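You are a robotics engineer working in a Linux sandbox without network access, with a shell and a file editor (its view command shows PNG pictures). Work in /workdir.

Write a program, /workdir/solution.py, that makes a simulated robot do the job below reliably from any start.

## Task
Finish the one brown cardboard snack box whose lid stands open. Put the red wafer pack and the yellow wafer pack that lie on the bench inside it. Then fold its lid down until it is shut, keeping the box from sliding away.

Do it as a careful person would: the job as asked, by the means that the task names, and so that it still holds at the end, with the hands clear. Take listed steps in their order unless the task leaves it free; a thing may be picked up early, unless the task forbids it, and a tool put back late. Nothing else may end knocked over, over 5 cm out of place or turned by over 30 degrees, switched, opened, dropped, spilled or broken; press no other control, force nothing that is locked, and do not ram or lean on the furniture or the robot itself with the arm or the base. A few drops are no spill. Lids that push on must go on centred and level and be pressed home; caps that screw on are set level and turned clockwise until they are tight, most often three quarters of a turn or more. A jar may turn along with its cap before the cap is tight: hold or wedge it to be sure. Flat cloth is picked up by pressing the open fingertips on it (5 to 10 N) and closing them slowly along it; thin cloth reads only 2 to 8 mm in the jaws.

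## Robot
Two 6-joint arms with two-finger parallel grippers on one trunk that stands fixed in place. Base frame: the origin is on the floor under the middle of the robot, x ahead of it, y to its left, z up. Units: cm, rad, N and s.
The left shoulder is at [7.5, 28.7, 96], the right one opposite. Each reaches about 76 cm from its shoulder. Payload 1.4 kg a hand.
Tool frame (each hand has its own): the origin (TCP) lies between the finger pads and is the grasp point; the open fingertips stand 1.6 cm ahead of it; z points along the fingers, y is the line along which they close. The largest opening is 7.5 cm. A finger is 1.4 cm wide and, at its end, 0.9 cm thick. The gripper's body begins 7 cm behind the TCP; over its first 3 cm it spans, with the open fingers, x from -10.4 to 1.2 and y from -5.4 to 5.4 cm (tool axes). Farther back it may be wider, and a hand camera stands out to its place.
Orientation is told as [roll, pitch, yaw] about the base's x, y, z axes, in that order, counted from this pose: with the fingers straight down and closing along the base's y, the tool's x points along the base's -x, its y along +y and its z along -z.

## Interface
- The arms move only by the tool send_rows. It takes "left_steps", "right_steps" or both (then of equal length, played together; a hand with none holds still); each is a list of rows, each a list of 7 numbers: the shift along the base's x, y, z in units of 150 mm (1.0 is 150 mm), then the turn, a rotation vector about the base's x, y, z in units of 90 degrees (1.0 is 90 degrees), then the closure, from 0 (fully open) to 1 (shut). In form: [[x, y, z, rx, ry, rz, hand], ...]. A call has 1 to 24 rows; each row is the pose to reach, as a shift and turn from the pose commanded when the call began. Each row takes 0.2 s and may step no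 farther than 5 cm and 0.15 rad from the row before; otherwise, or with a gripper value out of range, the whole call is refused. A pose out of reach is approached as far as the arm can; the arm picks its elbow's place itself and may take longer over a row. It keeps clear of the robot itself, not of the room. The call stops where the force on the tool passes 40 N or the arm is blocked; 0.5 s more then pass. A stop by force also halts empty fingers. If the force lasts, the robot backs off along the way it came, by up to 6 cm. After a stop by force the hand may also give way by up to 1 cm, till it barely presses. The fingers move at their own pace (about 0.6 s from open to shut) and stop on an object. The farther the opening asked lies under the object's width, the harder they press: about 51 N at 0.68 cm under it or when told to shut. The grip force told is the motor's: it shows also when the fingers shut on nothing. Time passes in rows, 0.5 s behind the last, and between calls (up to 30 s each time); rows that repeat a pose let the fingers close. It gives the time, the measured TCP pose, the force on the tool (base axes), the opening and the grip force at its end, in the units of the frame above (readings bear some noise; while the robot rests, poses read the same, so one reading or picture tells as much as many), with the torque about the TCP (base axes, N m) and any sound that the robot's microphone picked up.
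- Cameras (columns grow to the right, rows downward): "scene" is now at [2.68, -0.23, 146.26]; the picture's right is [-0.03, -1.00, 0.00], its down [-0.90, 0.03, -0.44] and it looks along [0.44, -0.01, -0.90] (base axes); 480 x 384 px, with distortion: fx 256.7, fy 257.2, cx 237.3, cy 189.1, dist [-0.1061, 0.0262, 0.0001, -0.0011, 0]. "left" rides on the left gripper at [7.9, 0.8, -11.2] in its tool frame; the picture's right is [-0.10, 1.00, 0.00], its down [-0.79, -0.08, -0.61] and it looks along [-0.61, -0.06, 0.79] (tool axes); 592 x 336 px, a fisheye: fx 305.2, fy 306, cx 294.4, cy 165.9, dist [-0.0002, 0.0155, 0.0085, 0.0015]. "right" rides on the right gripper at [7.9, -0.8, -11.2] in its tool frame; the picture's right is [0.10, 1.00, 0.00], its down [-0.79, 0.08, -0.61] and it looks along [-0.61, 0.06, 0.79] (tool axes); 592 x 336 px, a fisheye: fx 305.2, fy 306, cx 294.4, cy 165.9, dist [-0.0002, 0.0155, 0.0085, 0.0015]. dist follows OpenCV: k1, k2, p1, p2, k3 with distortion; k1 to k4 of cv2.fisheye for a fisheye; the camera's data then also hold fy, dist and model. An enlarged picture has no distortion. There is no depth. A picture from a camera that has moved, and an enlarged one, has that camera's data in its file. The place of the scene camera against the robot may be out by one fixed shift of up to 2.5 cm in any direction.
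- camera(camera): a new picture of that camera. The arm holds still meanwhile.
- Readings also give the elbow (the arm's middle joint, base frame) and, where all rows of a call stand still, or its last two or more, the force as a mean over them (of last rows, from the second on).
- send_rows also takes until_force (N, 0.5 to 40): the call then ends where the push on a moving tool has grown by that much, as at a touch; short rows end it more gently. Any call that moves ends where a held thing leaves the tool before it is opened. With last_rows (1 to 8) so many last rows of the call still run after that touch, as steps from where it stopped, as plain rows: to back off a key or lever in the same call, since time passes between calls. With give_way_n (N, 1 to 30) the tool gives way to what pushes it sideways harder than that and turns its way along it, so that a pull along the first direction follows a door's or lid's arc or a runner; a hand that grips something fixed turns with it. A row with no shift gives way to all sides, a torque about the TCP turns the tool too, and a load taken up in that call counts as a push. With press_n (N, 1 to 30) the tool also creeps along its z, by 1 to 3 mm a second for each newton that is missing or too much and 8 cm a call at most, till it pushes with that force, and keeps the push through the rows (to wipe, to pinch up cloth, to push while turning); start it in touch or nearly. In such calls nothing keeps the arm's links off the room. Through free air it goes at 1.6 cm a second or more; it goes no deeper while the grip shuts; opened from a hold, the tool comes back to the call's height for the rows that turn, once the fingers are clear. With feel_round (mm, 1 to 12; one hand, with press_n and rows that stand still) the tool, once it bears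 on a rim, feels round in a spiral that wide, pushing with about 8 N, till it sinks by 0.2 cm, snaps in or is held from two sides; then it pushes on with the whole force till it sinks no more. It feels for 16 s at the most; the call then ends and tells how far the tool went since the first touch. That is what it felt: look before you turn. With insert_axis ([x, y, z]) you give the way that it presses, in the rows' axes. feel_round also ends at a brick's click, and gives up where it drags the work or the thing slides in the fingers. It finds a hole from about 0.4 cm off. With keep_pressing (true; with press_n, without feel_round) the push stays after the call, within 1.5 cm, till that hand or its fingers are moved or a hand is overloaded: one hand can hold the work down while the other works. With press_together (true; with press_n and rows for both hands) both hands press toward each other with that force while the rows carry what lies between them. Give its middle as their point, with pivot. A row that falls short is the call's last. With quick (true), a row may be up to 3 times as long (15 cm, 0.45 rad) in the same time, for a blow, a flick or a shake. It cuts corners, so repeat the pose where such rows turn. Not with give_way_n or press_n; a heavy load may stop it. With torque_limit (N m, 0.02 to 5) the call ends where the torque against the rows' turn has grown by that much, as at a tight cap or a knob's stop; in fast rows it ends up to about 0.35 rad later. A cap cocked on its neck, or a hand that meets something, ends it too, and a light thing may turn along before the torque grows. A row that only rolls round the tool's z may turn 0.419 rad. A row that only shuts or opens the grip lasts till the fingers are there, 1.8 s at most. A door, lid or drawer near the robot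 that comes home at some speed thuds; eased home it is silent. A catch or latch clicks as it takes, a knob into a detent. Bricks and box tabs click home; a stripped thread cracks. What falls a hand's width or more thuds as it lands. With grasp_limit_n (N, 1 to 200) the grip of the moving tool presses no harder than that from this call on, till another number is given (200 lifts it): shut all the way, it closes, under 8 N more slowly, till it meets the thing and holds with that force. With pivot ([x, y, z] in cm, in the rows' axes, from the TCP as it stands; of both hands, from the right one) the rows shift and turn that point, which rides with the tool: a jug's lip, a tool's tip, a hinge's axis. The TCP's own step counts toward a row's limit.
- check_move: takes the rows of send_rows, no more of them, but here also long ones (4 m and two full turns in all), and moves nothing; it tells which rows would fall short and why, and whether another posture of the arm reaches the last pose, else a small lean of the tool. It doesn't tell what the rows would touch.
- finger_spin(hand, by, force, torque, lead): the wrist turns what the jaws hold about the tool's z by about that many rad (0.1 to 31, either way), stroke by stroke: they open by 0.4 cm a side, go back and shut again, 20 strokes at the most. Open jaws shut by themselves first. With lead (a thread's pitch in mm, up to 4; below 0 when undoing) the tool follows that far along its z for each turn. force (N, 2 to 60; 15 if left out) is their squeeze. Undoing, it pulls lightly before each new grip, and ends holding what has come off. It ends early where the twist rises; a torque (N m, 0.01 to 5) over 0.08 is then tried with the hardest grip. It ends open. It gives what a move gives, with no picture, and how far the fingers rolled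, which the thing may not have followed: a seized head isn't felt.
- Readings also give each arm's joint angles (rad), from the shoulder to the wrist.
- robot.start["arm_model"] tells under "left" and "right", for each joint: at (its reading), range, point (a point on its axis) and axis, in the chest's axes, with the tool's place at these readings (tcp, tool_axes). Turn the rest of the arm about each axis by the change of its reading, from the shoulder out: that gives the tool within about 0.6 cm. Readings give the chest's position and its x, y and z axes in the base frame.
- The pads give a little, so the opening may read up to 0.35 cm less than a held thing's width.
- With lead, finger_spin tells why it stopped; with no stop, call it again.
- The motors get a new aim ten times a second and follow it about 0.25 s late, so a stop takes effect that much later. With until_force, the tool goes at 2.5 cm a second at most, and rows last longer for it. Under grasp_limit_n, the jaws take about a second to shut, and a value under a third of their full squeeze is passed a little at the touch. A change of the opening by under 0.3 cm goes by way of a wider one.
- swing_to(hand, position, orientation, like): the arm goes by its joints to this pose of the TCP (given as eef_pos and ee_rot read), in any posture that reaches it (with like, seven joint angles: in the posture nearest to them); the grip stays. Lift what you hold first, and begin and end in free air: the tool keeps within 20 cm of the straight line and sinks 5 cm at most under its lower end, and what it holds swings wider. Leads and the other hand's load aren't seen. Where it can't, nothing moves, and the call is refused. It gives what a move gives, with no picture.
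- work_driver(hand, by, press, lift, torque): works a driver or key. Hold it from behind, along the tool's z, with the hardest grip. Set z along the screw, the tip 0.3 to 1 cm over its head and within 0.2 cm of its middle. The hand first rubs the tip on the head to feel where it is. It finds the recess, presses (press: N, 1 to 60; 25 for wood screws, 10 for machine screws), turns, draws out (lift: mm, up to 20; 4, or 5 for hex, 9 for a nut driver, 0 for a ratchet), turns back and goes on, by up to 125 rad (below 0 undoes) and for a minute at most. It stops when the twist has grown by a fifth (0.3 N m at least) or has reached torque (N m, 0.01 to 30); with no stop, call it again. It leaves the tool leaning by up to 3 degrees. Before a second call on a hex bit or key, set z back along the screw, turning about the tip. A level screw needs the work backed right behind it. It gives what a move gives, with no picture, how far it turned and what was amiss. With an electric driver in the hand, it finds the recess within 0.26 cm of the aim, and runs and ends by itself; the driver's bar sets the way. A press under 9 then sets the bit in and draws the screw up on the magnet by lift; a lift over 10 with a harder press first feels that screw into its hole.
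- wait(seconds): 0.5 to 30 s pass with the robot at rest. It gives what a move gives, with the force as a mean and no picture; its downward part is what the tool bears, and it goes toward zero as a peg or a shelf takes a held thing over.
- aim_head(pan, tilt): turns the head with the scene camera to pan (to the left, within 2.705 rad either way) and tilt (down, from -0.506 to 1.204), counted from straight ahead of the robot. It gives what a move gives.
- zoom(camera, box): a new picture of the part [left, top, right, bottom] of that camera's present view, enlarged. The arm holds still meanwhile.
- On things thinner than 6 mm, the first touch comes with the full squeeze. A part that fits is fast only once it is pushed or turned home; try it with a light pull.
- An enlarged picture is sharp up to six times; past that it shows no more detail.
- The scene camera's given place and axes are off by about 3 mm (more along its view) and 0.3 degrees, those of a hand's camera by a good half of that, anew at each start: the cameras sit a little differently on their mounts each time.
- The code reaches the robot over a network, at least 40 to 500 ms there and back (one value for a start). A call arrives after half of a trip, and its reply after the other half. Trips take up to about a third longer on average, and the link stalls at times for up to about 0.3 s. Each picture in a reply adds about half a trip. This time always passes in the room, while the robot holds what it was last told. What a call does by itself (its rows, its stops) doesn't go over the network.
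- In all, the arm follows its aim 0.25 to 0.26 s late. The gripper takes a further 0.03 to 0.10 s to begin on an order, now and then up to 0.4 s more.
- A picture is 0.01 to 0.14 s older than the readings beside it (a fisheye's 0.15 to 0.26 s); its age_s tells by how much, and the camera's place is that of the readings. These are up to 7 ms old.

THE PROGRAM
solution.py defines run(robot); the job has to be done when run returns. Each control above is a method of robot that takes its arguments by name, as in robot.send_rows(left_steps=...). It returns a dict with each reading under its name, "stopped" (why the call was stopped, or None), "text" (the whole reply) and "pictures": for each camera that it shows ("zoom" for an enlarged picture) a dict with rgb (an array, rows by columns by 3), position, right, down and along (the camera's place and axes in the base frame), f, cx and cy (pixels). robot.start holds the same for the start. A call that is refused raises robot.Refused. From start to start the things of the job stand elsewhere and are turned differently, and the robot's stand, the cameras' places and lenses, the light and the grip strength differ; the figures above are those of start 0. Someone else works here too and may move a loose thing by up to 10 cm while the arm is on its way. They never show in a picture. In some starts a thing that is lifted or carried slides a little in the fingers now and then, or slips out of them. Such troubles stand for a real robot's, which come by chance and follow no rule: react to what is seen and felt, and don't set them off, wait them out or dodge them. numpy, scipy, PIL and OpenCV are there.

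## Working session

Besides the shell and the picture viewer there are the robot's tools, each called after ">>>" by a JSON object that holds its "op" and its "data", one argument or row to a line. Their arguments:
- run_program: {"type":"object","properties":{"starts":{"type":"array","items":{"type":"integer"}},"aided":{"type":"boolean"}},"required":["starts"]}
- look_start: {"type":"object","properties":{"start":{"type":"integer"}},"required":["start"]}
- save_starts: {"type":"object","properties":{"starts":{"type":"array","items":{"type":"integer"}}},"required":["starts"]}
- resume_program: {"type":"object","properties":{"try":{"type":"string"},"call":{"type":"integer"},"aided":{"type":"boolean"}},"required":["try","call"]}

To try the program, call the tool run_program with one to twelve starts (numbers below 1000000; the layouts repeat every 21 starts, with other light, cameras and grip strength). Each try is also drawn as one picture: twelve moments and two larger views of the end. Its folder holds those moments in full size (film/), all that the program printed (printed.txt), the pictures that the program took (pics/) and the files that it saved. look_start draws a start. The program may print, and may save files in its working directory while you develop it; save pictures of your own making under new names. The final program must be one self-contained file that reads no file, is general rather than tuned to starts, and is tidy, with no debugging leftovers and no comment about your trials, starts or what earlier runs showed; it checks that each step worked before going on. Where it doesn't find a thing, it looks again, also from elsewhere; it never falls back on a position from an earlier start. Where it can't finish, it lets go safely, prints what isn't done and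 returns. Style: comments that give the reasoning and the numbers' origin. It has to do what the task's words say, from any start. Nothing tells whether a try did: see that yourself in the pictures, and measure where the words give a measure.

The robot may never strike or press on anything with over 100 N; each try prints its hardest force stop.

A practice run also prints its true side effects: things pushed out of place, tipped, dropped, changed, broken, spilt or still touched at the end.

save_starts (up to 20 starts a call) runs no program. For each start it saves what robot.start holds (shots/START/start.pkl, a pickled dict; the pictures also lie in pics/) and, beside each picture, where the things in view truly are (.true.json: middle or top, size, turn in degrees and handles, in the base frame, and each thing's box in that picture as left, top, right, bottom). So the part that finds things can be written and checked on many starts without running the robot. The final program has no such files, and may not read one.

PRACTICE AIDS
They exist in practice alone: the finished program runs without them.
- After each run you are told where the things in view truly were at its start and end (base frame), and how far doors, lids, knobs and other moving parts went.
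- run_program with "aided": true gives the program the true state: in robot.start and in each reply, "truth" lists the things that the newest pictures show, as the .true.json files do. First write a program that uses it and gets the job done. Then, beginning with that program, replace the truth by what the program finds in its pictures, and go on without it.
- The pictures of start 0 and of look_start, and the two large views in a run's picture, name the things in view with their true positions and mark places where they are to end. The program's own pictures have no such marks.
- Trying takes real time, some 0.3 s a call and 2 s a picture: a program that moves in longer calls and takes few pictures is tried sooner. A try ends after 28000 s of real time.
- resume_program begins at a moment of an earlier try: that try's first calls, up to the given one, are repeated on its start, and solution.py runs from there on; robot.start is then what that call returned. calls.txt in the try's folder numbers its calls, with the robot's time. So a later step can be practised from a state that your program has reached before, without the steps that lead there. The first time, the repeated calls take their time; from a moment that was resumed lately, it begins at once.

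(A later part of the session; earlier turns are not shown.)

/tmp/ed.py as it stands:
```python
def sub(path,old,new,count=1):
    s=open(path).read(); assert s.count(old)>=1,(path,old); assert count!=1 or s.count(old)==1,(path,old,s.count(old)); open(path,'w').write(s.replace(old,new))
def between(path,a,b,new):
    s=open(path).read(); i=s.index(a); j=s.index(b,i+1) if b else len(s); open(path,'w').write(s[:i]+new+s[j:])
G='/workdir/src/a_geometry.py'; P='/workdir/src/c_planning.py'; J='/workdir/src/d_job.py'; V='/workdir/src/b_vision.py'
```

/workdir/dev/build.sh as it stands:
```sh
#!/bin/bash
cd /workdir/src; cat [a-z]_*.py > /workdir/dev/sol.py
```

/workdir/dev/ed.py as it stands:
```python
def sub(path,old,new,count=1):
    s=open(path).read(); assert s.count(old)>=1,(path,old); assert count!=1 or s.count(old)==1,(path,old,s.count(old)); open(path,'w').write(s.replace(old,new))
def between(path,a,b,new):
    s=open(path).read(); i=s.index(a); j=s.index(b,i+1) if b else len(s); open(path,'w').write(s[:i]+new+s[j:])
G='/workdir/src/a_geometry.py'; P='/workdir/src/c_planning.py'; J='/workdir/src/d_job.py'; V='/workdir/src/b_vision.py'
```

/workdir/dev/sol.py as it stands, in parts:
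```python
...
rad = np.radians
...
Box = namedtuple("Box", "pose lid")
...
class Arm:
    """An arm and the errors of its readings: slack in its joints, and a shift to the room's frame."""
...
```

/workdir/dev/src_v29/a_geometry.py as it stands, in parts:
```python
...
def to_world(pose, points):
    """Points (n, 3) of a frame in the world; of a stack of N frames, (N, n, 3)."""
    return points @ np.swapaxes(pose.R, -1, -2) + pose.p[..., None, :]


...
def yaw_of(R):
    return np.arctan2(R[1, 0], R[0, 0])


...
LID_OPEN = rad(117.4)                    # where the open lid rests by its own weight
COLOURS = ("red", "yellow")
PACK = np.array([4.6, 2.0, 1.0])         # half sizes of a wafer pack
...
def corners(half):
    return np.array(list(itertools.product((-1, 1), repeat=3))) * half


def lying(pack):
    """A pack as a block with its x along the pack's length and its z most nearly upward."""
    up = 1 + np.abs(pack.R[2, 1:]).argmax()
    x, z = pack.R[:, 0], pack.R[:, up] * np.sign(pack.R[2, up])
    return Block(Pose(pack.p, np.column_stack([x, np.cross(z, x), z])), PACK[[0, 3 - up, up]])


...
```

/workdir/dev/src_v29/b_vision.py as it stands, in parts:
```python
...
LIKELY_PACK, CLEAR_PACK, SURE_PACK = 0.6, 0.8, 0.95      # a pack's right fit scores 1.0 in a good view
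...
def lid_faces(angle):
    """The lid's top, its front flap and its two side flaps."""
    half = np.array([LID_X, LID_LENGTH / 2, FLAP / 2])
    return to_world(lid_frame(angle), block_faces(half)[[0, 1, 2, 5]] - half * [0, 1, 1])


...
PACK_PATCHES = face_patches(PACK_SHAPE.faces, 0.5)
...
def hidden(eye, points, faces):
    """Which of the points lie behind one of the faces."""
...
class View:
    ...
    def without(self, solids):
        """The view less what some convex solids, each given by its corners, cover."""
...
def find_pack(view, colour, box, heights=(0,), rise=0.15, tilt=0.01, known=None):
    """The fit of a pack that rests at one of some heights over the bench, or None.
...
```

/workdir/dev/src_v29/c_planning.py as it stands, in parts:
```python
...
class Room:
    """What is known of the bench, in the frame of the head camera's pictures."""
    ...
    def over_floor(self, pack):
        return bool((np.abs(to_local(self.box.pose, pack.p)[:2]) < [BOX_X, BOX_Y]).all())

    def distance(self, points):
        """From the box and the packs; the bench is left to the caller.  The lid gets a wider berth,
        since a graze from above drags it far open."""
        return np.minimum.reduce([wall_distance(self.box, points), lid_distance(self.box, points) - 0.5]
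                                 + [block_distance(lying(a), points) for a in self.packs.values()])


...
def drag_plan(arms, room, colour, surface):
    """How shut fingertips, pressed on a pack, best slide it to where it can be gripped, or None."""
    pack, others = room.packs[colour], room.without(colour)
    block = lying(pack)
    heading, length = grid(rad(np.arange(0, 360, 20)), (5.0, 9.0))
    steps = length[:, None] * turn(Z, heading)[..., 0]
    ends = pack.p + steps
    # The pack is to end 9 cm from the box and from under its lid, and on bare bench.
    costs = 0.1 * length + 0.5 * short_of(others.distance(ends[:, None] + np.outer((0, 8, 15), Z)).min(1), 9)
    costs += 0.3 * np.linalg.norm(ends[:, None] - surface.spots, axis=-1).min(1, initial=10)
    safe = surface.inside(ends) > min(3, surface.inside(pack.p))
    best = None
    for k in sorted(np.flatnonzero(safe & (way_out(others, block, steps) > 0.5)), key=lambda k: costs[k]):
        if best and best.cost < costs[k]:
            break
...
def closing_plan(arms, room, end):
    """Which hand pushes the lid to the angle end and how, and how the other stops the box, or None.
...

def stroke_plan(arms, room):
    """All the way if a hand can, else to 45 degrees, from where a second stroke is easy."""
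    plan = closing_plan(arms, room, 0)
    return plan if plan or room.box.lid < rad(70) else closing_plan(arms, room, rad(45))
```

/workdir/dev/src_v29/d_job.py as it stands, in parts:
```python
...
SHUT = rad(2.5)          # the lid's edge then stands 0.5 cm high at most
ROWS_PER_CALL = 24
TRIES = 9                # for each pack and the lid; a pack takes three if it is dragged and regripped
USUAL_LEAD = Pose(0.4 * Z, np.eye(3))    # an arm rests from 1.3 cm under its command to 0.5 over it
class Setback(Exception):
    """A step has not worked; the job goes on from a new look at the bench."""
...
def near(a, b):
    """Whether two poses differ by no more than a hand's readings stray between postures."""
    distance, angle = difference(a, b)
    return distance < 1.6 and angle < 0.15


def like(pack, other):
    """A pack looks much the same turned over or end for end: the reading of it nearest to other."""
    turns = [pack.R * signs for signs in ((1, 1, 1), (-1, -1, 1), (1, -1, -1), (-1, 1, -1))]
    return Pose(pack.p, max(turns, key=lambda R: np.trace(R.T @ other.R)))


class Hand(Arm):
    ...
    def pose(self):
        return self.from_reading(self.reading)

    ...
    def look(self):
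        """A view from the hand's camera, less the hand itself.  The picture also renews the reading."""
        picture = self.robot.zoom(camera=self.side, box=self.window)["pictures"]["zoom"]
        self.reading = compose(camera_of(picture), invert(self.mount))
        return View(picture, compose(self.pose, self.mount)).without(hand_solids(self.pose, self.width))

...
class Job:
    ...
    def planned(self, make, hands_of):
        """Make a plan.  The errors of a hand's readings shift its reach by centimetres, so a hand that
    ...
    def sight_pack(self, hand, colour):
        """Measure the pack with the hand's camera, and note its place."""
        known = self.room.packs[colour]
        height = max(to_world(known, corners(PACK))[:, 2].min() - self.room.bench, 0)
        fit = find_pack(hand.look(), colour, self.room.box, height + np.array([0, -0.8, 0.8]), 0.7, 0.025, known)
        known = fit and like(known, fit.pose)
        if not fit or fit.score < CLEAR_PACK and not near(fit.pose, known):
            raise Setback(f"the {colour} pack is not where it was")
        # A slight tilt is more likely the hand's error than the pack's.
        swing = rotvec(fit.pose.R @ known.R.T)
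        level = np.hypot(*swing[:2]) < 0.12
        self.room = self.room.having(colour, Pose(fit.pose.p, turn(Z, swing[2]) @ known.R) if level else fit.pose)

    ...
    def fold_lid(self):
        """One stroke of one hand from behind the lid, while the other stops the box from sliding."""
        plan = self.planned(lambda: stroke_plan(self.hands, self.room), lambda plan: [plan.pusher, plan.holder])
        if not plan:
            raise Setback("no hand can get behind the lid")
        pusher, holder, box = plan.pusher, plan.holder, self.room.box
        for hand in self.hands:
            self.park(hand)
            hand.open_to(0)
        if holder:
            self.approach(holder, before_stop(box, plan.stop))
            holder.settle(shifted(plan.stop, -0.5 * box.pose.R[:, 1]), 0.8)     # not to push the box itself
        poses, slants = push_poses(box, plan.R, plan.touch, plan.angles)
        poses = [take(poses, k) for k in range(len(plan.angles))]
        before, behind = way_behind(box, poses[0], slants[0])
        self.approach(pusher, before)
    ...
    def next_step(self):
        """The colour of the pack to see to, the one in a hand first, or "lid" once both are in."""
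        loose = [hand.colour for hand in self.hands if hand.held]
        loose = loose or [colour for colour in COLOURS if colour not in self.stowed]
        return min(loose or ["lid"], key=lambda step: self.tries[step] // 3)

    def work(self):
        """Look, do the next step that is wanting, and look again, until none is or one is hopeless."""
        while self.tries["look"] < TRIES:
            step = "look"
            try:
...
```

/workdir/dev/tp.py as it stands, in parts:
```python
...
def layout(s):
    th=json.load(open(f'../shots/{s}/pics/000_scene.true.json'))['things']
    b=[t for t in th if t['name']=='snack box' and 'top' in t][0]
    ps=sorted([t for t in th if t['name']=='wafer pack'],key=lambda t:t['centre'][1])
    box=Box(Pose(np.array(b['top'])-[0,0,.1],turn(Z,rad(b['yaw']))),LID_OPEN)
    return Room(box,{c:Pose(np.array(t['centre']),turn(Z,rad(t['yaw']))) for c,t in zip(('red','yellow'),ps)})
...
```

```bash
cd /workdir; sed -n 239,268p runs/036_start24/log.txt | cut -c1-200; grep -h "lid 1[4-7][0-9]" runs/*/log.txt -l | head -20; cat dev/wrap.py
```

```text
 > stow yellow
   > look_for left yellow
     > visit_box left yellow
       - travel left P([52.1 -0.6 89.3] z[ 0.34 -0.22 -0.91] y66) -> None err [-0.53  0.24  0.55] 0.6 lead [0.  0.  0.4] w7.5 [0.2s]
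       - fit_nearby v179 -> Fit(0.62 n273 P([57.2 -2.8 71.7] z[ 0.   -0.01  1.  ] y-2))  [0.7s]
       - align left P([57.2 -2.8 71.7] z[ 0.   -0.01  1.  ] y-2) P([57.2 -3.  71.6] z[0. 0. 1.] y-1) -> None shift [0.4  1.27 0.1 ] slack [ 3.23 -0.32  0.95] [0.0s]
       - find_pack v179 yellow -> Fit(0.66 n58 P([53.8  9.4 76.1] z[-0.53 -0.7  -0.48] y73))  [14.6s]
       - travel left P([52.9  0.6 89.3] z[ 0.34 -0.22 -0.91] y-132) -> None err [ 0.   -0.07  0.77] 0.7 lead [0.  0.  0.4] w7.5 [0.2s]
       - fit_nearby v183 -> Fit(0.70 n378 P([57.2 -2.8 71.6] z[-0.    0.02  1.  ] y-1))  [0.5s]
       - align left P([57.2 -2.8 71.6] z[-0.    0.02  1.  ] y-1) P([57.2 -3.  71.6] z[0. 0. 1.] y-1) -> None shift [0.54 0.45 0.38] slack [3.86 0.42 0.3 ] [0.0s]
       - find_pack v183 yellow -> None  [3.1s]
       - travel left P([52.9 -0.2 90.9] z[ 0.49 -0.32 -0.81] y147) -> None err [ 0.06  0.17 -0.31] 1.0 lead [0.  0.  0.4] w7.5 [0.1s]
       - fit_nearby v186 -> Fit(0.68 n268 P([57.3 -3.3 71.7] z[-0.01 -0.01  1.  ] y-1))  [0.6s]
       - align left P([57.3 -3.3 71.7] z[-0.01 -0.01  1.  ] y-1) P([57.2 -3.  71.6] z[0. 0. 1.] y-1) -> None shift [0.6  1.07 0.3 ] slack [ 3.84 -0.09  0.56] [0.0s]
       - find_pack v186 yellow -> None  [3.6s]
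     < visit_box  -> Fit(0.66 n58 P([53.8  9.4 76.1] z[-0.53 -0.7  -0.48] y73))  [25.6s]
   < look_for  -> True  [25.6s]
   - costs_of_sides yellow -> [0. 0. 0. 0.]  [0.0s]
   - direct_plan yellow [0. 0. 0. 0.] -> None  [0.7s]
   - relay_plan yellow [0. 0. 0. 0.] inf -> None  [1.3s]
   > drag yellow
     - drag_plan yellow -> Drag(8.7 left P([54.5 12.8 74.9] z[ 0.14 -0.85 -0.5 ] y-176) [1.56 8.86 0.  ])  [10.4s]
     > approach left P([54.1 15.4 77.4] z[ 0.14 -0.85 -0.5 ] y-176)
       - travel left P([54.1 15.4 77.4] z[ 0.14 -0.85 -0.5 ] y-176) -> None err [ 0.17 -0.01  0.8 ] 0.7 lead [0.  0.  0.4] w0.0 [1.5s]
          T pack [58.8, -6.2, 74.9] 88.0 41 box [56.6, -7.6, 74.9] -1.0 pack [56.5, 9.8, 73.0] -6.0 24 lid 163.1 
          T pack [58.8, -6.1, 74.9] 88.0 42 box [56.6, -7.5, 74.9] -2.0 pack [56.8, 10.3, 72.8] -2.0 24 lid 162.4 
       ! watch_box the box is not where it was
     ! approach the box is not where it was
   ! drag the box is not where it was
 ! stow the box is not where it was
runs/013_start9/log.txt
runs/036_start24/log.txt
import sys,time,traceback,pickle
import numpy as np, sol
from sol import *
np.set_printoptions(precision=2,suppress=True,linewidth=200)
F=None; DEPTH=[0]; LAST={}; NPIC=[0]
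def log(*a): print('  '*DEPTH[0],*a,file=F,flush=True)
def fmt(v):
    if isinstance(v,Pose): return f"P({np.round(v.p,1)} z{np.round(v.R[:,2],2)} y{np.degrees(yaw_of(v.R)):.0f})" if v.p.ndim==1 else 'Poses'
    if isinstance(v,Fit): return f"Fit({v.score:.2f} n{v.count} {fmt(v.pose)})"
    if isinstance(v,Box): return f"Box({fmt(v.pose)} lid {np.degrees(v.lid):.1f})"
    if isinstance(v,Arm): return v.side
    if isinstance(v,View): return f'v{v.number:03d}'
    if isinstance(v,Plan): return f"Plan({v.cost:.1f} {fmt(v.grasp)} {fmt(v.spot)})"
    if isinstance(v,Grasp): return f"{v.arm.side} G({v.cost:.1f} {fmt(v.pose)} roll {np.degrees(np.arcsin(v.pose.R[2,1])):.0f} {v.lift})"
    if isinstance(v,Drag): return f"Drag({v.cost:.1f} {v.arm.side} {fmt(v.touch)} {v.step})"
    if isinstance(v,Release): return f"Rel({v.cost:.1f} {fmt(v.pose)} {np.round(v.landing,1)})"
    if isinstance(v,Closing): return f"Closing({v.cost:.1f} {v.pusher.side} {v.R[:,2]} {v.touch} leave {np.degrees(v.angles[v.leave]):.0f} {fmt(v.stop)})"
    if isinstance(v,(str,bool,type(None))): return str(v)
    if isinstance(v,float): return f'{v:.2f}'
    if isinstance(v,np.ndarray) and v.size<=4: return str(v)
    return ''
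def truth(T):
    o=''
    for t in T:
        if t['name']=='snack box' and 'top' in t: o+=f"box {t['top']} {t['yaw']} "
        if t['name']=='lid': o+=f"lid {t['now']} "
        if t['name']=='wafer pack': o+=f"pack {t['centre']} {t['yaw']} {t.get('tilt')} "
    return o
def trace(owner,name,enter=False,after=None,quiet=False):
    f=getattr(owner,name)
    def g(*a,**k):
        t=time.process_time(); s=' '.join(filter(None,map(fmt,a[:2] if name in('find_pack','fit_nearby') else a)))
        if enter: log('>',name,s); DEPTH[0]+=1
        try: r=f(*a,**k)
        except Setback as e:
            if enter: DEPTH[0]-=1
            log('!',name,e); raise
        if enter: DEPTH[0]-=1
        if quiet: return r
        if not enter or r is not None: log('<' if enter else '-',name,'' if enter else s,'->',fmt(r),after(r,*a) if after else '',f'[{time.process_time()-t:.1f}s]')
        return r
    setattr(owner,name,g)
def err(r,h,pose,*_): return f"err {h.pose.p-pose.p} {np.degrees(difference(h.pose,pose)[1]):.1f} lead {h.lead.p} w{h.width}"
for n in 'survey find_packs look_for visit_box fetch let_go put_in_box put_on_bench stow fold_lid approach drag'.split(): trace(Job,n,True)
trace(Job,'measure_box'); trace(Job,'watch_box',quiet=True); trace(Job,'travel',after=lambda r,j,*a:err(r,*a)); trace(Hand,'settle',after=err)
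trace(Job,'sight_load',after=lambda r,j,h,v:fmt(h.held.pose)+f' w{h.width}')
trace(Hand,'work_jaws',after=lambda r,h,w:h.width)
trace(Hand,'align',after=lambda r,h,*_:f'shift {h.shift} slack {np.degrees(h.slack[3:])}')
for n in 'fit_nearby find_pack find_held direct_plan relay_plan closing_plan costs_of_sides search_box drag_plan'.split(): trace(sol,n)
_si=Surface.__init__
def _sinit(s,*a): _si(s,*a); r=s.spots; log('surface',len(r),r.min(0,initial=99),r.max(0,initial=-99))
Surface.__init__=_sinit
_sw=Hand.sweep
def sweep(h,corners):
    if h.held:
        q=np.concatenate([np.linspace(a,b,8) for a,b in zip(corners,corners[1:])]); p=to_world(h.tool(q),h.held.pose.p)[:,0]
        log('carry: highest',round(p[:,2].max()-72,1),'length',round(np.linalg.norm(np.diff(p,axis=0),axis=1).sum()),'least x',round(p[:,0].min()))
    return _sw(h,corners)
Hand.sweep=sweep
_pb=Job.let_go
def let_go(j,h,rel):
    log('release',fmt(rel),'pack at',fmt(compose(rel.pose,h.held.pose)),'bench',round(j.room.bench,2)); return _pb(j,h,rel)
Job.let_go=let_go
class Spy:
    def __init__(s,robot): s._r=robot; s.start=robot.start; s.Refused=robot.Refused; s.n=0
    def __getattr__(s,name):
        def call(**k):
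            r=getattr(s._r,name)(**k); s.n+=1
            if r.get('pictures'): LAST['pic']=s.n+1; pass
            if 'truth' in r:
                T=truth(r['truth']); LAST['truth']=[t for t in r['truth'] if t['name'] in('wafer pack','lid','snack box')]
                if T!=LAST.get('T') and (name!='send_rows' or r['stopped'] or 'grasp_limit_n' in k): log('   T',T); LAST['T']=T
            extra=[l for l in r['text'].split('\n') if l.strip() and not l.startswith(('left_','right_','time','chest','head','truth'))]
            if name=='send_rows':
                side='left' if 'left_steps' in k else 'right'; LAST['t']=r['time']
                odd=[l for l in extra if 'joints allow' not in l and 'heard' not in l]
                q=np.array(r[side+'_joint angles']); P=Pose(np.array(r[side+'_eef_pos']),Rotation.from_euler('xyz',r[side+'_ee_rot']).as_matrix()@DOWN)
                print(s.n,side,len(k[side+'_steps']),np.round(k[side+'_steps'][-1],3),P.p,q,joints_for(side,P)[0],r[side+'_ft_force'],odd,file=M,flush=True)
                if odd and not r['stopped']: log('   ??',odd,q)
                if r['stopped'] or any('heard' in l for l in extra): log('   !!',r['stopped'],extra,r[side+'_ft_force'])
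            return r
        return call
def run(robot):
    global F,M
    M=open('moves.txt','w'); F=open('log.txt','w'); t=time.process_time()
    try: sol.run(Spy(robot))
    except Exception: log(traceback.format_exc()); print(traceback.format_exc()[-600:])
    log('cpu',round(time.process_time()-t),'robot time',LAST.get('t'))
# --- record vision calls
import cv2
_vi=View.__init__
def _init(s,picture,camera): _vi(s,picture,camera); s.number=LAST.get('pic'); s.picture=picture
View.__init__=_init
SAVED=set(); RECORD=True
def record(name):
    f=getattr(sol,name)
    def g(view,*a,**k):
        r=f(view,*a,**k)
        if not RECORD: return r
        if view.number not in SAVED:
            SAVED.add(view.number); cv2.imwrite(f'v{view.number:03d}.png',np.ascontiguousarray(view.picture['rgb'][...,::-1]),[cv2.IMWRITE_PNG_COMPRESSION,1])
        meta={k:v for k,v in view.picture.items() if k!='rgb'}
        with open('rec.pkl','ab') as o: pickle.dump((name,view.number,meta,view.camera,np.packbits(view.free),a,r,LAST.get('truth')),o)
        return r
    setattr(sol,name,g)
for n in ('fit_nearby','find_pack','find_held','measure_lid'): record(n)
# --- scripted mishaps for testing the recovery: scenarios.json is a list, of which each try takes the first
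import json,os
def scenario():
    p='/workdir/dev/scenarios.json'
    L=json.load(open(p)) if os.path.exists(p) else []
    if not L: return None
    json.dump(L[1:],open(p,'w')); return L[0]
_run=run
def run(robot):
    sc=scenario()
    if sc and 'drop' in sc:
        _lg=Job.let_go; n=[0]
        def lg(j,h,rel):
            n[0]+=1
            if n[0]!=sc.get('nth',1): return _lg(j,h,rel)
            log('SCENARIO',sc)
            at=compose(rel.entry,h.held.pose).p; box=j.room.box.pose
            want=to_world(box,np.array([*sc['drop'],0.]))[0]; step=(want-at)*[1,1,0]+sc.get('up',0)*Z
            j.travel(h,shifted(rel.entry,step)); log('drop at',to_local(box,compose(h.pose,h.held.pose).p),'length along',box.R.T@compose(h.pose,h.held.pose).R[:,0])
            h.work_jaws(7.5); h.colour=h.seat=None
            if sc.get('stop'): j.robot.wait(seconds=1); raise ValueError('test over')
            raise Setback('test drop')
        Job.let_go=lg
    if sc and 'wrongside' in sc:
        _lf=Job.look_for; m=[0]
        def lf(j,h,c):
            r=_lf(j,h,c)
            if c in j.stowed and not m[0]:
                m[0]=1; s=j.stowed[c]; j.stowed[c]=Pose(s.p*[-1,-1,1],s.R); log('SCENARIO',sc,s.p)
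            return r
        Job.look_for=lf
    if sc and 'astray' in sc:
        _sw2=Job.stow; m=[0]
        def sw(j,c):
            _sw2(j,c)
            if not m[0]:
                m[0]=1; log('SCENARIO',sc)
                for h in j.hands: h.command=Pose(h.command.p+np.array(sc['astray']),rot([0.04,0.03,0])@h.command.R)
        Job.stow=sw
    if sc and 'slip' in sc:
        _fo=Hand.follow; m=[0]
        def fo(h,poses,steps):
            if h.seat and len(poses)>4 and steps==4.5:
                m[0]+=1
                if m[0]==sc.get('nth',1):
                    _fo(h,poses[:max(1,int(round(sc['slip']*len(poses))))],steps)
                    log('SCENARIO',sc,'pack at',compose(h.pose,h.seat).p)
                    w=h.closure; h.work_jaws(h.width+1.5); h.work_jaws(0); raise Setback('test slip')
            return _fo(h,poses,steps)
        Hand.follow=fo
    if sc and 'unsight' in sc:
        _sb=Job.sight_box; m=[0]
        def sb(j,h,v):
            if h.seat and m[0]<sc['unsight']: m[0]+=1; h.sighted=False; log('SCENARIO',sc); return False
            return _sb(j,h,v)
        Job.sight_box=sb
    if sc and 'heldup' in sc:
        _st=Hand.settle; m=[0]
        def st(h,pose,*a):
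            _st(h,pose,*a)
            if h.seat:
                m[0]+=1
                if m[0]==sc['heldup']: h.lead,h.sighted=USUAL_LEAD,False; log('SCENARIO',sc); raise Setback('test held up')
        Hand.settle=st
    if sc and 'relay' in sc:
        _gp=sol.grip_plan; n=[0]
        def gp(arms,room,colour,spots,side_costs):
            if n[0] or colour!=sc['relay']: return _gp(arms,room,colour,spots,side_costs)
            return sol.relay_plan(arms,room,colour,spots,side_costs) or _gp(arms,room,colour,spots,side_costs)
        sol.grip_plan=gp; _pb2=Job.put_on_bench
        def pb(j,h,spot=None): n[0]=1; return _pb2(j,h,spot)
        Job.put_on_bench=pb
    _run(robot)
```

```bash
cd /workdir; cat dev/t23.py | head -50; cat dev/t33.py; cat dev/rp.py; grep -n "lid 1[4-7][0-9]" runs/013_start9/log.txt | head -3; ls shots | head -30
```

```text
"""carry heights; plans are cached in /tmp/carry.pkl"""
from tp import *
import multiprocessing as mp,pickle,os
def cases(s):
    arms=[Arm('left'),Arm('right')]; room=layout(s); out=[]
    for colour in COLOURS:
        sc=costs_of_sides(arms,room,colour); p=direct_plan(arms,room,colour,sc)
        if not p: continue
        held=gripped(seat_after(p.grasp.pose,room.packs[colour])); r=room.without(colour)
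        rel=release_in_box(p.grasp.arm,r,held,sc); out.append((s,colour,p.grasp.arm.side,r,shifted(p.grasp.pose,p.grasp.lift),rel.entry,held))
        room=room.having(colour,describe(room,colour,p,sc)[1])
    return out
import re,json,glob
def surf(s):
    S=Surface.__new__(Surface); S.edges=ConvexHull(np.array([[EDGE[s],-54],[EDGE[s],42],[74,42],[74,-54]])).equations; return S
EDGE=pickle.load(open('/tmp/edge.pkl','rb'))
def one(c):
    s,colour,side,room,start,entry,held=c; arm=Arm(side); arm.pose=start; o=Arm(OTHER[side]); t=time.time()
    q=route(arm,room,surf(s),entry,4.0,held,o.outline(Pose(BASE*[1,SIDE[o.side],1]+[17,16*SIDE[o.side],4],DOWN),7.5),3.0)
    if q is None: return f'{s}{colour[0]} none'
    n=len(q); q=np.concatenate([np.linspace(a,b,12) for a,b in zip(q,q[1:])]); T=arm.tool(q); p=to_world(T,held.pose.p)[:,0]
    return f"{s}{colour[0]}:h{p[:,2].max()-71:.0f},l{np.linalg.norm(np.diff(p,axis=0),axis=1).sum():.0f},e{p[:,0].min()-EDGE[s]:.0f},c{arm.clearance(room,T,4.0,held)[np.minimum(*[np.linalg.norm(T.p-T.p[k],axis=1) for k in (0,-1)])>5].min():.1f},n{n},t{time.time()-t:.0f}"
if __name__=='__main__':
    with mp.Pool(2) as pool:
        if not os.path.exists('/tmp/carry.pkl'): pickle.dump(sum(pool.map(cases,range(21),1),[]),open('/tmp/carry.pkl','wb'))
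        print('  '.join(pool.map(one,pickle.load(open('/tmp/carry.pkl','rb')),1)))
from rp import *
ims=[]
for arg in sys.argv[1:]:
  run,nums,*only=arg.split(':'); nums=[int(x) for x in nums.split(',')]
  for d,name,n,meta,cam,free,a,r,T in records(run):
    if n not in nums or name not in('find_pack','find_held'): continue
    v,rgb=view_of(d,n,meta,cam,free); t=time.time(); new=getattr(sol,name)(v,*a); print(run,n,name,a[0],'old',fmt(r),'new',fmt(new),f'{time.time()-t:.1f}s')
    cm=v.f/(12 if name=='find_held' else 1.3*(v.camera.p[2]-a[1].pose.p[2])); img=rgb.copy(); img[~v.free]//=2
    for b in sol.pack_backs(v,cm): cv2.drawContours(img,cv2.findContours(b.astype(np.uint8),0,1)[0],-1,(0,0,255),2)
    if new: draw(img,v,PACK_SHAPE,new.pose,(0,255,0))
    cv2.putText(img,f'{run} {n} {new and round(new.score,2)}',(5,18),0,0.6,(255,255,255),1); ims.append(img)
sheet(ims,4,size=400)
"""replay recorded vision calls: rp.py run [view numbers] -> /tmp/m.png"""
import sys,pickle,glob,time
import numpy as np, cv2, sol
from sol import *
import wrap; from wrap import fmt; wrap.log=lambda *a:None; wrap.RECORD=False
def records(run):
    d=glob.glob(f'/workdir/runs/{run}*')[0] if not run.startswith('/') else run
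    with open(d+'/rec.pkl','rb') as f:
        while True:
            try: yield (d,)+pickle.load(f)
            except EOFError: return
def view_of(d,n,meta,cam,free):
    rgb=cv2.imread(f'{d}/v{n:03d}.png')[...,::-1].copy()
    v=sol.View.__new__(sol.View); sol.View.__init__(v,dict(meta,rgb=rgb),cam)
    v.free=np.unpackbits(free)[:v.free.size].reshape(v.free.shape).astype(bool); v.number=n
    return v,rgb
def draw(img,v,shape,pose,col):
    _,px,_=v.edges_in_sight(shape,pose)
    for p in px: cv2.circle(img,tuple(np.rint(p*8).astype(int)),8,col,-1,cv2.LINE_AA,3)
def sheet(ims,cols=3,path='/tmp/m.png',size=480):
    ims=[cv2.resize(i,None,fx=size/i.shape[1],fy=size/i.shape[1],interpolation=cv2.INTER_AREA) for i in ims]
    H=max(i.shape[0] for i in ims); cols=min(cols,len(ims)); o=np.zeros((H*((len(ims)+cols-1)//cols),size*cols,3),np.uint8)
    for k,i in enumerate(ims): o[k//cols*H:k//cols*H+i.shape[0],k%cols*size:(k%cols+1)*size]=i
    cv2.imwrite(path,o[...,::-1])
def replay(run,nums,only=None):
    ims=[]
    for d,name,n,meta,cam,free,a,r,T in records(run):
        if n not in nums or name=='measure_lid' or (only and name!=only): continue
        v,rgb=view_of(d,n,meta,cam,free); t=time.time()
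        new=getattr(sol,name)(v,*a); print(run,n,name,'old',fmt(r),'new',fmt(new),f'{time.time()-t:.1f}s')
        img=(255*(rgb/255)**0.7).astype(np.uint8); img[~v.free]//=2
        shape=a[0] if name=='fit_nearby' else PACK_SHAPE
        if r: draw(img,v,shape,r.pose,(255,0,255))
        if new: draw(img,v,shape,new.pose,(0,255,0))
        cv2.putText(img,f'{run} {n} {name}',(5,18),0,0.6,(255,255,255),1); ims.append(img)
    return ims
if __name__=='__main__':
    ims=[]
    for arg in sys.argv[1:]:
        run,nums,*only=arg.split(':'); ims+=replay(run,[int(x) for x in nums.split(',')],*only)
    sheet(ims)
96:          T pack [59.3, 9.3, 72.1] 35.0 0 box [60.7, 7.8, 71.1] -143.0 pack [63.9, 25.6, 72.0] 61.0 0 lid 144.0 
101:            T pack [59.3, 9.2, 72.1] 35.0 0 box [60.7, 7.7, 71.1] -143.0 pack [63.9, 25.6, 72.0] 61.0 0 lid 142.9 
145:        T pack [59.3, 9.2, 72.1] 35.0 0 box [60.7, 7.7, 71.1] -143.0 pack [62.4, 25.4, 75.3] 61.0 2 lid 142.9 
0
1
10
11
12
13
14
15
16
17
18
19
2
20
21
22
23
24
25
26
27
28
29
3
30
31
32
33
34
35
```

```bash
cd /workdir/dev; export OMP_NUM_THREADS=1 OPENBLAS_NUM_THREADS=1; cat tp.py | head -30; cat > t40.py <<'E'
from tp import *
import multiprocessing as mp
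def one(s):
    arms=[Arm('left'),Arm('right')]; room=layout(s); out=f'{s} box {np.round(room.box.pose.p[:2])} yaw {np.degrees(yaw_of(room.box.pose.R)):.0f}:'
    for lid in (145,170):
        r=Room(Box(room.box.pose,rad(lid)),{}); t=time.time()
        for end in (0,45,100):
            p=closing_plan(arms,r,rad(end))
            if p: break
        out+=f'  {lid}: '+(f'end {end} cost {p.cost:.1f} {p.pusher.side} holder {bool(p.holder)}' if p else 'NONE')+f' {time.time()-t:.0f}s'
    return out
if __name__=='__main__':
    with mp.Pool(2) as pool: print('\n'.join(pool.map(one,range(21),1)))
E
timeout 550 python3 t40.py
```

```text
from sol import *
import json,time,sys
np.set_printoptions(precision=1,suppress=True,linewidth=200)
def layout(s):
    th=json.load(open(f'../shots/{s}/pics/000_scene.true.json'))['things']
    b=[t for t in th if t['name']=='snack box' and 'top' in t][0]
    ps=sorted([t for t in th if t['name']=='wafer pack'],key=lambda t:t['centre'][1])
    box=Box(Pose(np.array(b['top'])-[0,0,.1],turn(Z,rad(b['yaw']))),LID_OPEN)
    return Room(box,{c:Pose(np.array(t['centre']),turn(Z,rad(t['yaw']))) for c,t in zip(('red','yellow'),ps)})
def describe(room,colour,plan,sc=(0,0,0,0)):
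    if plan is None: return 'None',None
    held=gripped(seat_after(plan.grasp.pose,room.packs[colour]))
    rel=release_in_box(plan.grasp.arm,room.without(colour),held,sc)
    P=compose(rel.pose,held.pose); g=lying(room.packs[colour]).pose.R.T@plan.grasp.pose.R
    x,y,yaw=rel.landing
    land=compose(room.box.pose,Pose(np.array([x,y,1.1]),turn(Z,yaw)))
    return f"{plan.grasp.arm.side[0]} c{plan.cost:.1f} rel{rel.cost:.1f} p{np.degrees(np.arcsin(abs(g[0,2]))):.0f} r{np.degrees(np.arcsin(abs(g[2,1]))):.0f} land({x},{y},{np.degrees(yaw):.0f}) drop{P.p[2]-72.1:.1f} tilt{np.degrees(np.arcsin(np.abs(P.R[2,:2])))}",land
if __name__=='__main__':
  arms=[Arm('left'),Arm('right')]
  for s in (map(int,sys.argv[1:]) if sys.argv[1:] else range(21)):
    room=layout(s); t=time.time()
    sc=costs_of_sides(arms,room,'red'); p=direct_plan(arms,room,'red',sc); d,land=describe(room,'red',p,sc); t1=time.time()-t
    d2=''
    if land is not None:
        r2=room.having('red',land); d2=describe(r2,'yellow',direct_plan(arms,r2,'yellow'))[0]
    print(s,d,'|',d2,f'{t1:.1f} {time.time()-t:.1f}',flush=True)
0 box [48. -6.] yaw 147:  145: end 0 cost 1.7 right holder True 21s  170: end 0 cost 3.5 right holder True 31s
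1 box [56.  6.] yaw -168:  145: end 0 cost 1.7 right holder True 10s  170: end 0 cost 4.0 right holder True 13s
2 box [44. -8.] yaw -118:  145: end 0 cost 2.9 right holder True 17s  170: end 0 cost 3.7 right holder True 20s
3 box [58. -4.] yaw -1:  145: end 0 cost 1.6 left holder True 9s  170: end 0 cost 4.0 left holder True 19s
4 box [51. -7.] yaw -111:  145: end 0 cost 3.1 right holder True 18s  170: end 0 cost 3.8 right holder True 18s
5 box [50.  4.] yaw -156:  145: end 0 cost 1.7 right holder True 30s  170: end 0 cost 3.8 right holder True 41s
6 box [53. -7.] yaw 27:  145: end 0 cost 1.5 left holder True 11s  170: end 0 cost 3.6 left holder True 31s
7 box [43. -8.] yaw -171:  145: end 0 cost 1.3 right holder True 22s  170: end 0 cost 3.2 right holder True 36s
8 box [51. -1.] yaw -15:  145: end 0 cost 1.5 left holder True 15s  170: end 0 cost 3.7 left holder True 28s
9 box [61.  8.] yaw -143:  145: end 0 cost 2.7 right holder True 8s  170: end 0 cost 3.6 right holder True 9s
10 box [56.  8.] yaw 158:  145: end 0 cost 1.9 right holder True 7s  170: end 0 cost 4.1 right holder True 22s
11 box [60.  1.] yaw -8:  145: end 0 cost 1.7 left holder True 9s  170: end 0 cost 3.7 left holder True 17s
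12 box [64. -1.] yaw -175:  145: end 0 cost 2.2 right holder True 7s  170: end 0 cost 3.8 right holder True 13s
13 box [52. -6.] yaw -123:  145: end 0 cost 3.1 right holder True 18s  170: end 0 cost 3.4 right holder True 19s
14 box [53. -1.] yaw -64:  145: end 0 cost 3.0 left holder True 16s  170: end 0 cost 3.4 left holder True 17s
15 box [47.  3.] yaw -99:  145: end 0 cost 3.2 right holder True 23s  170: end 0 cost 3.6 right holder True 24s
16 box [51.  4.] yaw 8:  145: end 0 cost 1.5 left holder True 16s  170: end 0 cost 3.5 left holder True 30s
17 box [61. 10.] yaw -180:  145: end 0 cost 2.1 right holder True 13s  170: end 0 cost 3.9 right holder True 22s
18 box [59.  9.] yaw -90:  145: end 0 cost 6.9 left holder True 11s  170: end 0 cost 6.3 left holder True 9s
19 box [52. -7.] yaw -118:  145: end 0 cost 3.0 right holder True 21s  170: end 0 cost 3.4 right holder True 22s
20 box [51. -8.] yaw -128:  145: end 0 cost 3.0 right holder True 15s  170: end 0 cost 3.6 right holder True 25s
```

```bash
cd /workdir/dev; cat > /tmp/e1.py <<'E'
from ed import *
# A: a pack hidden by the lid
sub(J,'''        """Measure the pack with the hand's camera, and note its place."""
        known = self.room.packs[colour]
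        height = max(to_world(known, corners(PACK))[:, 2].min() - self.room.bench, 0)
        fit = find_pack(hand.look(), colour, self.room.box, height + np.array([0, -0.8, 0.8]), 0.7, 0.025, known)
        known = fit and like(known, fit.pose)
        if not fit or fit.score < CLEAR_PACK and not near(fit.pose, known):
            raise Setback(f"the {colour} pack is not where it was")
''','''        """Measure the pack with the hand's camera, and note its place.  Behind the lid the last sight must do."""
        known, box, view = self.room.packs[colour], self.room.box, hand.look()
        fit = find_pack(view, colour, box, self.room.height(known) + np.array([0, -0.8, 0.8]), 0.7, 0.025, known)
        known = like(known, fit.pose) if fit else known
        if not fit or fit.score < CLEAR_PACK and not near(fit.pose, known):
            if hidden(view.camera.p, to_world(known, PACK_PATCHES[0]), to_world(box.pose, lid_faces(box.lid))).mean() > 0.4:
                return
            raise Setback(f"the {colour} pack is not where it was")
''')
sub(P,'''    def distance(self, points):
        """From the box''','''    def height(self, pack):
        return max(to_world(pack, corners(PACK))[:, 2].min() - self.bench, 0)

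    def distance(self, points):
        """From the box''')
# B: no drag on the box
sub(P,'''    pack, others = room.packs[colour], room.without(colour)
    block = lying(pack)
    heading, length''','''    pack, others = room.packs[colour], room.without(colour)
    if room.over_floor(pack) or room.height(pack) > 1:  # the box would go along, or tip
        return None
    block = lying(pack)
    heading, length''')
# D: stand a flattened lid up again
sub(P,'''def stroke_plan(arms, room):
    """All the way if a hand can, else to 45 degrees, from where a second stroke is easy."""
    plan = closing_plan(arms, room, 0)
    return plan if plan or room.box.lid < rad(70) else closing_plan(arms, room, rad(45))''',
'''def stroke_plan(arms, room, end):
    """All the way if a hand can, else to 45 degrees, from where a second stroke is easy."""
    plan = closing_plan(arms, room, end)
    return plan if plan or end or room.box.lid < rad(70) else closing_plan(arms, room, rad(45))''')
sub(J,'''        """One stroke of one hand from behind the lid, while the other stops the box from sliding."""
        plan = self.planned(lambda: stroke_plan(self.hands, self.room), lambda plan: [plan.pusher, plan.holder])
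''','''        """One stroke of one hand from behind the lid, while the other stops the box from sliding.

        While a pack is still wanting, the stroke only stands the lid up again.
        """
        end = 0 if len(self.stowed) == len(COLOURS) else LID_OPEN
        plan = self.planned(lambda: stroke_plan(self.hands, self.room, end), lambda plan: [plan.pusher, plan.holder])
''')
sub(J,'''        """The colour of the pack to see to, the one in a hand first, or "lid" once both are in."""
        loose = [hand.colour for hand in self.hands if hand.held]
        loose = loose or [colour for colour in COLOURS if colour not in self.stowed]
        return min(loose or ["lid"], key=lambda step: self.tries[step] // 3)
''','''        """The colour of the pack to see to, the one in a hand first, or "lid" once both are in.

        A pack that has fallen into the lid weighs it down flat, and slides into the box as it is raised.
        """
        loose = [hand.colour for hand in self.hands if hand.held]
        if not loose and self.room.box.lid < FLATTENED:
            loose = [colour for colour in COLOURS if colour not in self.stowed]
        return min(loose or ["lid"], key=lambda step: self.tries[step] // 3)
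''')
sub(J,'''ROWS_PER_CALL = 24
''','''FLATTENED = rad(150)     # from here on the lid slopes too little for a pack to slide off it
ROWS_PER_CALL = 24
''')
E
PYTHONPATH=. python3 /tmp/e1.py && bash build.sh; cd ..; cp dev/stub.py solution.py; echo '[{"slip":0.63,"nth":1}]' > dev/scenarios.json; cat dev/stub.py; grep -h SCENARIO runs/036_*/log.txt; ls runs | tail -12
```

```text
import sys; sys.path.insert(0,'/workdir/dev')
from wrap import run
     SCENARIO {'slip': 0.63, 'nth': 1} pack at [51.65 -3.4  90.  ]
     SCENARIO {'slip': 0.87, 'nth': 2} pack at [42.47 -6.76 87.43]
     SCENARIO {'slip': 0.58, 'nth': 2} pack at [54.85  6.26 97.77]
     SCENARIO {'slip': 0.81, 'nth': 1} pack at [53.38  2.55 91.86]
     SCENARIO {'slip': 0.37, 'nth': 2} pack at [68.91 18.03 80.69]
     SCENARIO {'slip': 0.58, 'nth': 2} pack at [60.63 16.44 84.04]
     SCENARIO {'slip': 0.52, 'nth': 1} pack at [ 54.78 -10.15  84.11]
     SCENARIO {'slip': 0.65, 'nth': 1} pack at [49.06 -1.78 84.45]
     SCENARIO {'slip': 0.43, 'nth': 1} pack at [ 46.75 -14.68  88.23]
     SCENARIO {'slip': 0.87, 'nth': 2} pack at [57.56  9.88 83.13]
035_start56
035_start77
036_start21
036_start23
036_start24
036_start26
036_start27
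036_start30
036_start32
036_start33
036_start36
036_start39
```

>>> {"op": "run_program", "data": {
  "starts": [21],
  "aided": true
}}

```text
start 21: the program ran to its end; ended at 739 s after 227 calls; force stops 0; side effects: none; picture: runs/037_start21/film.png
truly, at the start (base frame, cm): wafer pack middle [56.5, -34.4, 72.0], turned 17.0 degrees; snack box top [47.5, -5.5, 71.1], turned 147.0 degrees; wafer pack middle [45.5, 26.8, 72.0], turned -109.0 degrees; lid middle [42.9, -12.5, 83.8], turned to 117.4 degrees (shut 0.0, open 115.0); snack box middle [47.5, -5.5, 74.2], turned 147.0 degrees
truly, at the end (base frame, cm): wafer pack middle [49.9, -6.5, 73.1], turned 15.0 degrees; snack box top [47.8, -5.5, 71.1], turned 146.0 degrees; wafer pack middle [45.1, 26.2, 72.0], turned 101.0 degrees; lid middle [42.9, -12.6, 83.8], turned to 119.3 degrees (shut 0.0, open 115.0)
truly, parts that move: lid turns from 0 (shut) to 115 (open) degrees: 117.4 at the start, 117.4 to 119.3 on the way, 119.3 at the end; left front corner flap turns from 0 (shut) to 90 (open) degrees: 3.6 at the start, 3.6 to 3.6 on the way, 3.6 at the end; left front corner flap turns from 0 (shut) to 90 (open) degrees: 1.1 at the start, 1.1 to 1.1 on the way, 1.1 at the end; right front corner flap turns from 0 (shut) to 90 (open) degrees: 0 at the start, 0 to 0 on the way, 0 at the end; front wall turns from 0 (shut) to 90 (open) degrees: 0 at the start, 0 to 0 on the way, 0 at the end; right side wall turns from 0 (shut) to 90 (open) degrees: 0 at the start, 0 to 0 on the way, 0 at the end; left side wall turns from 0 (shut) to 90 (open) degrees: 2.5 at the start, 2.2 to 2.5 on the way, 2.2 at the end; right front corner flap tab turns from 0 (shut) to 60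 (open) degrees: 0.1 at the start, 0.1 to 0.1 on the way, 0.1 at the end
Looking again: the right hand is held up on its way.
Looking again: test slip.
Looking again: the box is not where it was.
Looking again: the box is not where it was.
Looking again: the box is not where it was.
Looking again: the box is not where it was.
Looking again: the box is not where it was.
Looking again: the box is not where it was.
Looking again: the box is not where it was.
Looking again: the box is not where it was.
Not done: the yellow pack is not in the box; the lid is not shut.
```

```bash
cd /workdir; echo '[{"slip":0.58,"nth":2}]' > dev/scenarios.json
```

```text
(no output)
```

>>> {"op": "run_program", "data": {
  "starts": [24],
  "aided": true
}}

```text
start 24: the program ran to its end; ended at 407 s after 163 calls; force stops 0; side effects: none; picture: runs/038_start24/film.png
truly, at the start (base frame, cm): wafer pack middle [62.7, -29.8, 72.0], turned 32.0 degrees; snack box top [58.1, -3.6, 71.1], turned -1.0 degrees; wafer pack middle [49.5, 17.0, 72.0], turned -93.0 degrees; lid middle [58.3, 4.8, 83.8], turned to 117.4 degrees (shut 0.0, open 115.0); snack box middle [58.1, -3.6, 74.2], turned -1.0 degrees
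truly, at the end (base frame, cm): wafer pack middle [60.6, -4.1, 72.1], turned 89.0 degrees; snack box top [58.1, -3.6, 71.1], turned -1.0 degrees; wafer pack middle [56.4, -1.9, 73.4], turned 11.0 degrees; lid middle [58.1, -4.7, 77.0], turned to 0.8 degrees (shut 0.0, open 115.0)
truly, parts that move: lid turns from 0 (shut) to 115 (open) degrees: 117.4 at the start, -0 to 118 on the way, 0.8 at the end; left front corner flap turns from 0 (shut) to 90 (open) degrees: 3.6 at the start, 3.6 to 3.6 on the way, 3.6 at the end; left side wall front tab turns from 0 (shut) to 60 (open) degrees: -0 at the start, -0 to -0 on the way, -0 at the end; right front corner flap turns from 0 (shut) to 90 (open) degrees: 0 at the start, 0 to 0 on the way, 0 at the end; front wall turns from 0 (shut) to 90 (open) degrees: 0 at the start, 0 to 0 on the way, 0 at the end; right side wall turns from 0 (shut) to 90 (open) degrees: 0 at the start, 0 to 0 on the way, 0 at the end; left side wall turns from 0 (shut) to 90 (open) degrees: 2.5 at the start, 2.2 to 2.5 on the way, 2.2 at the end; left front corner flap turns from 0 (shut) to 90 (open) degrees: 3.6 at the start, 3.6 to 3.6 on the way, 3.6 at the end
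Looking again: the red pack is not where it was.
Looking again: test slip.
Both packs are in the box and its lid is shut.
```

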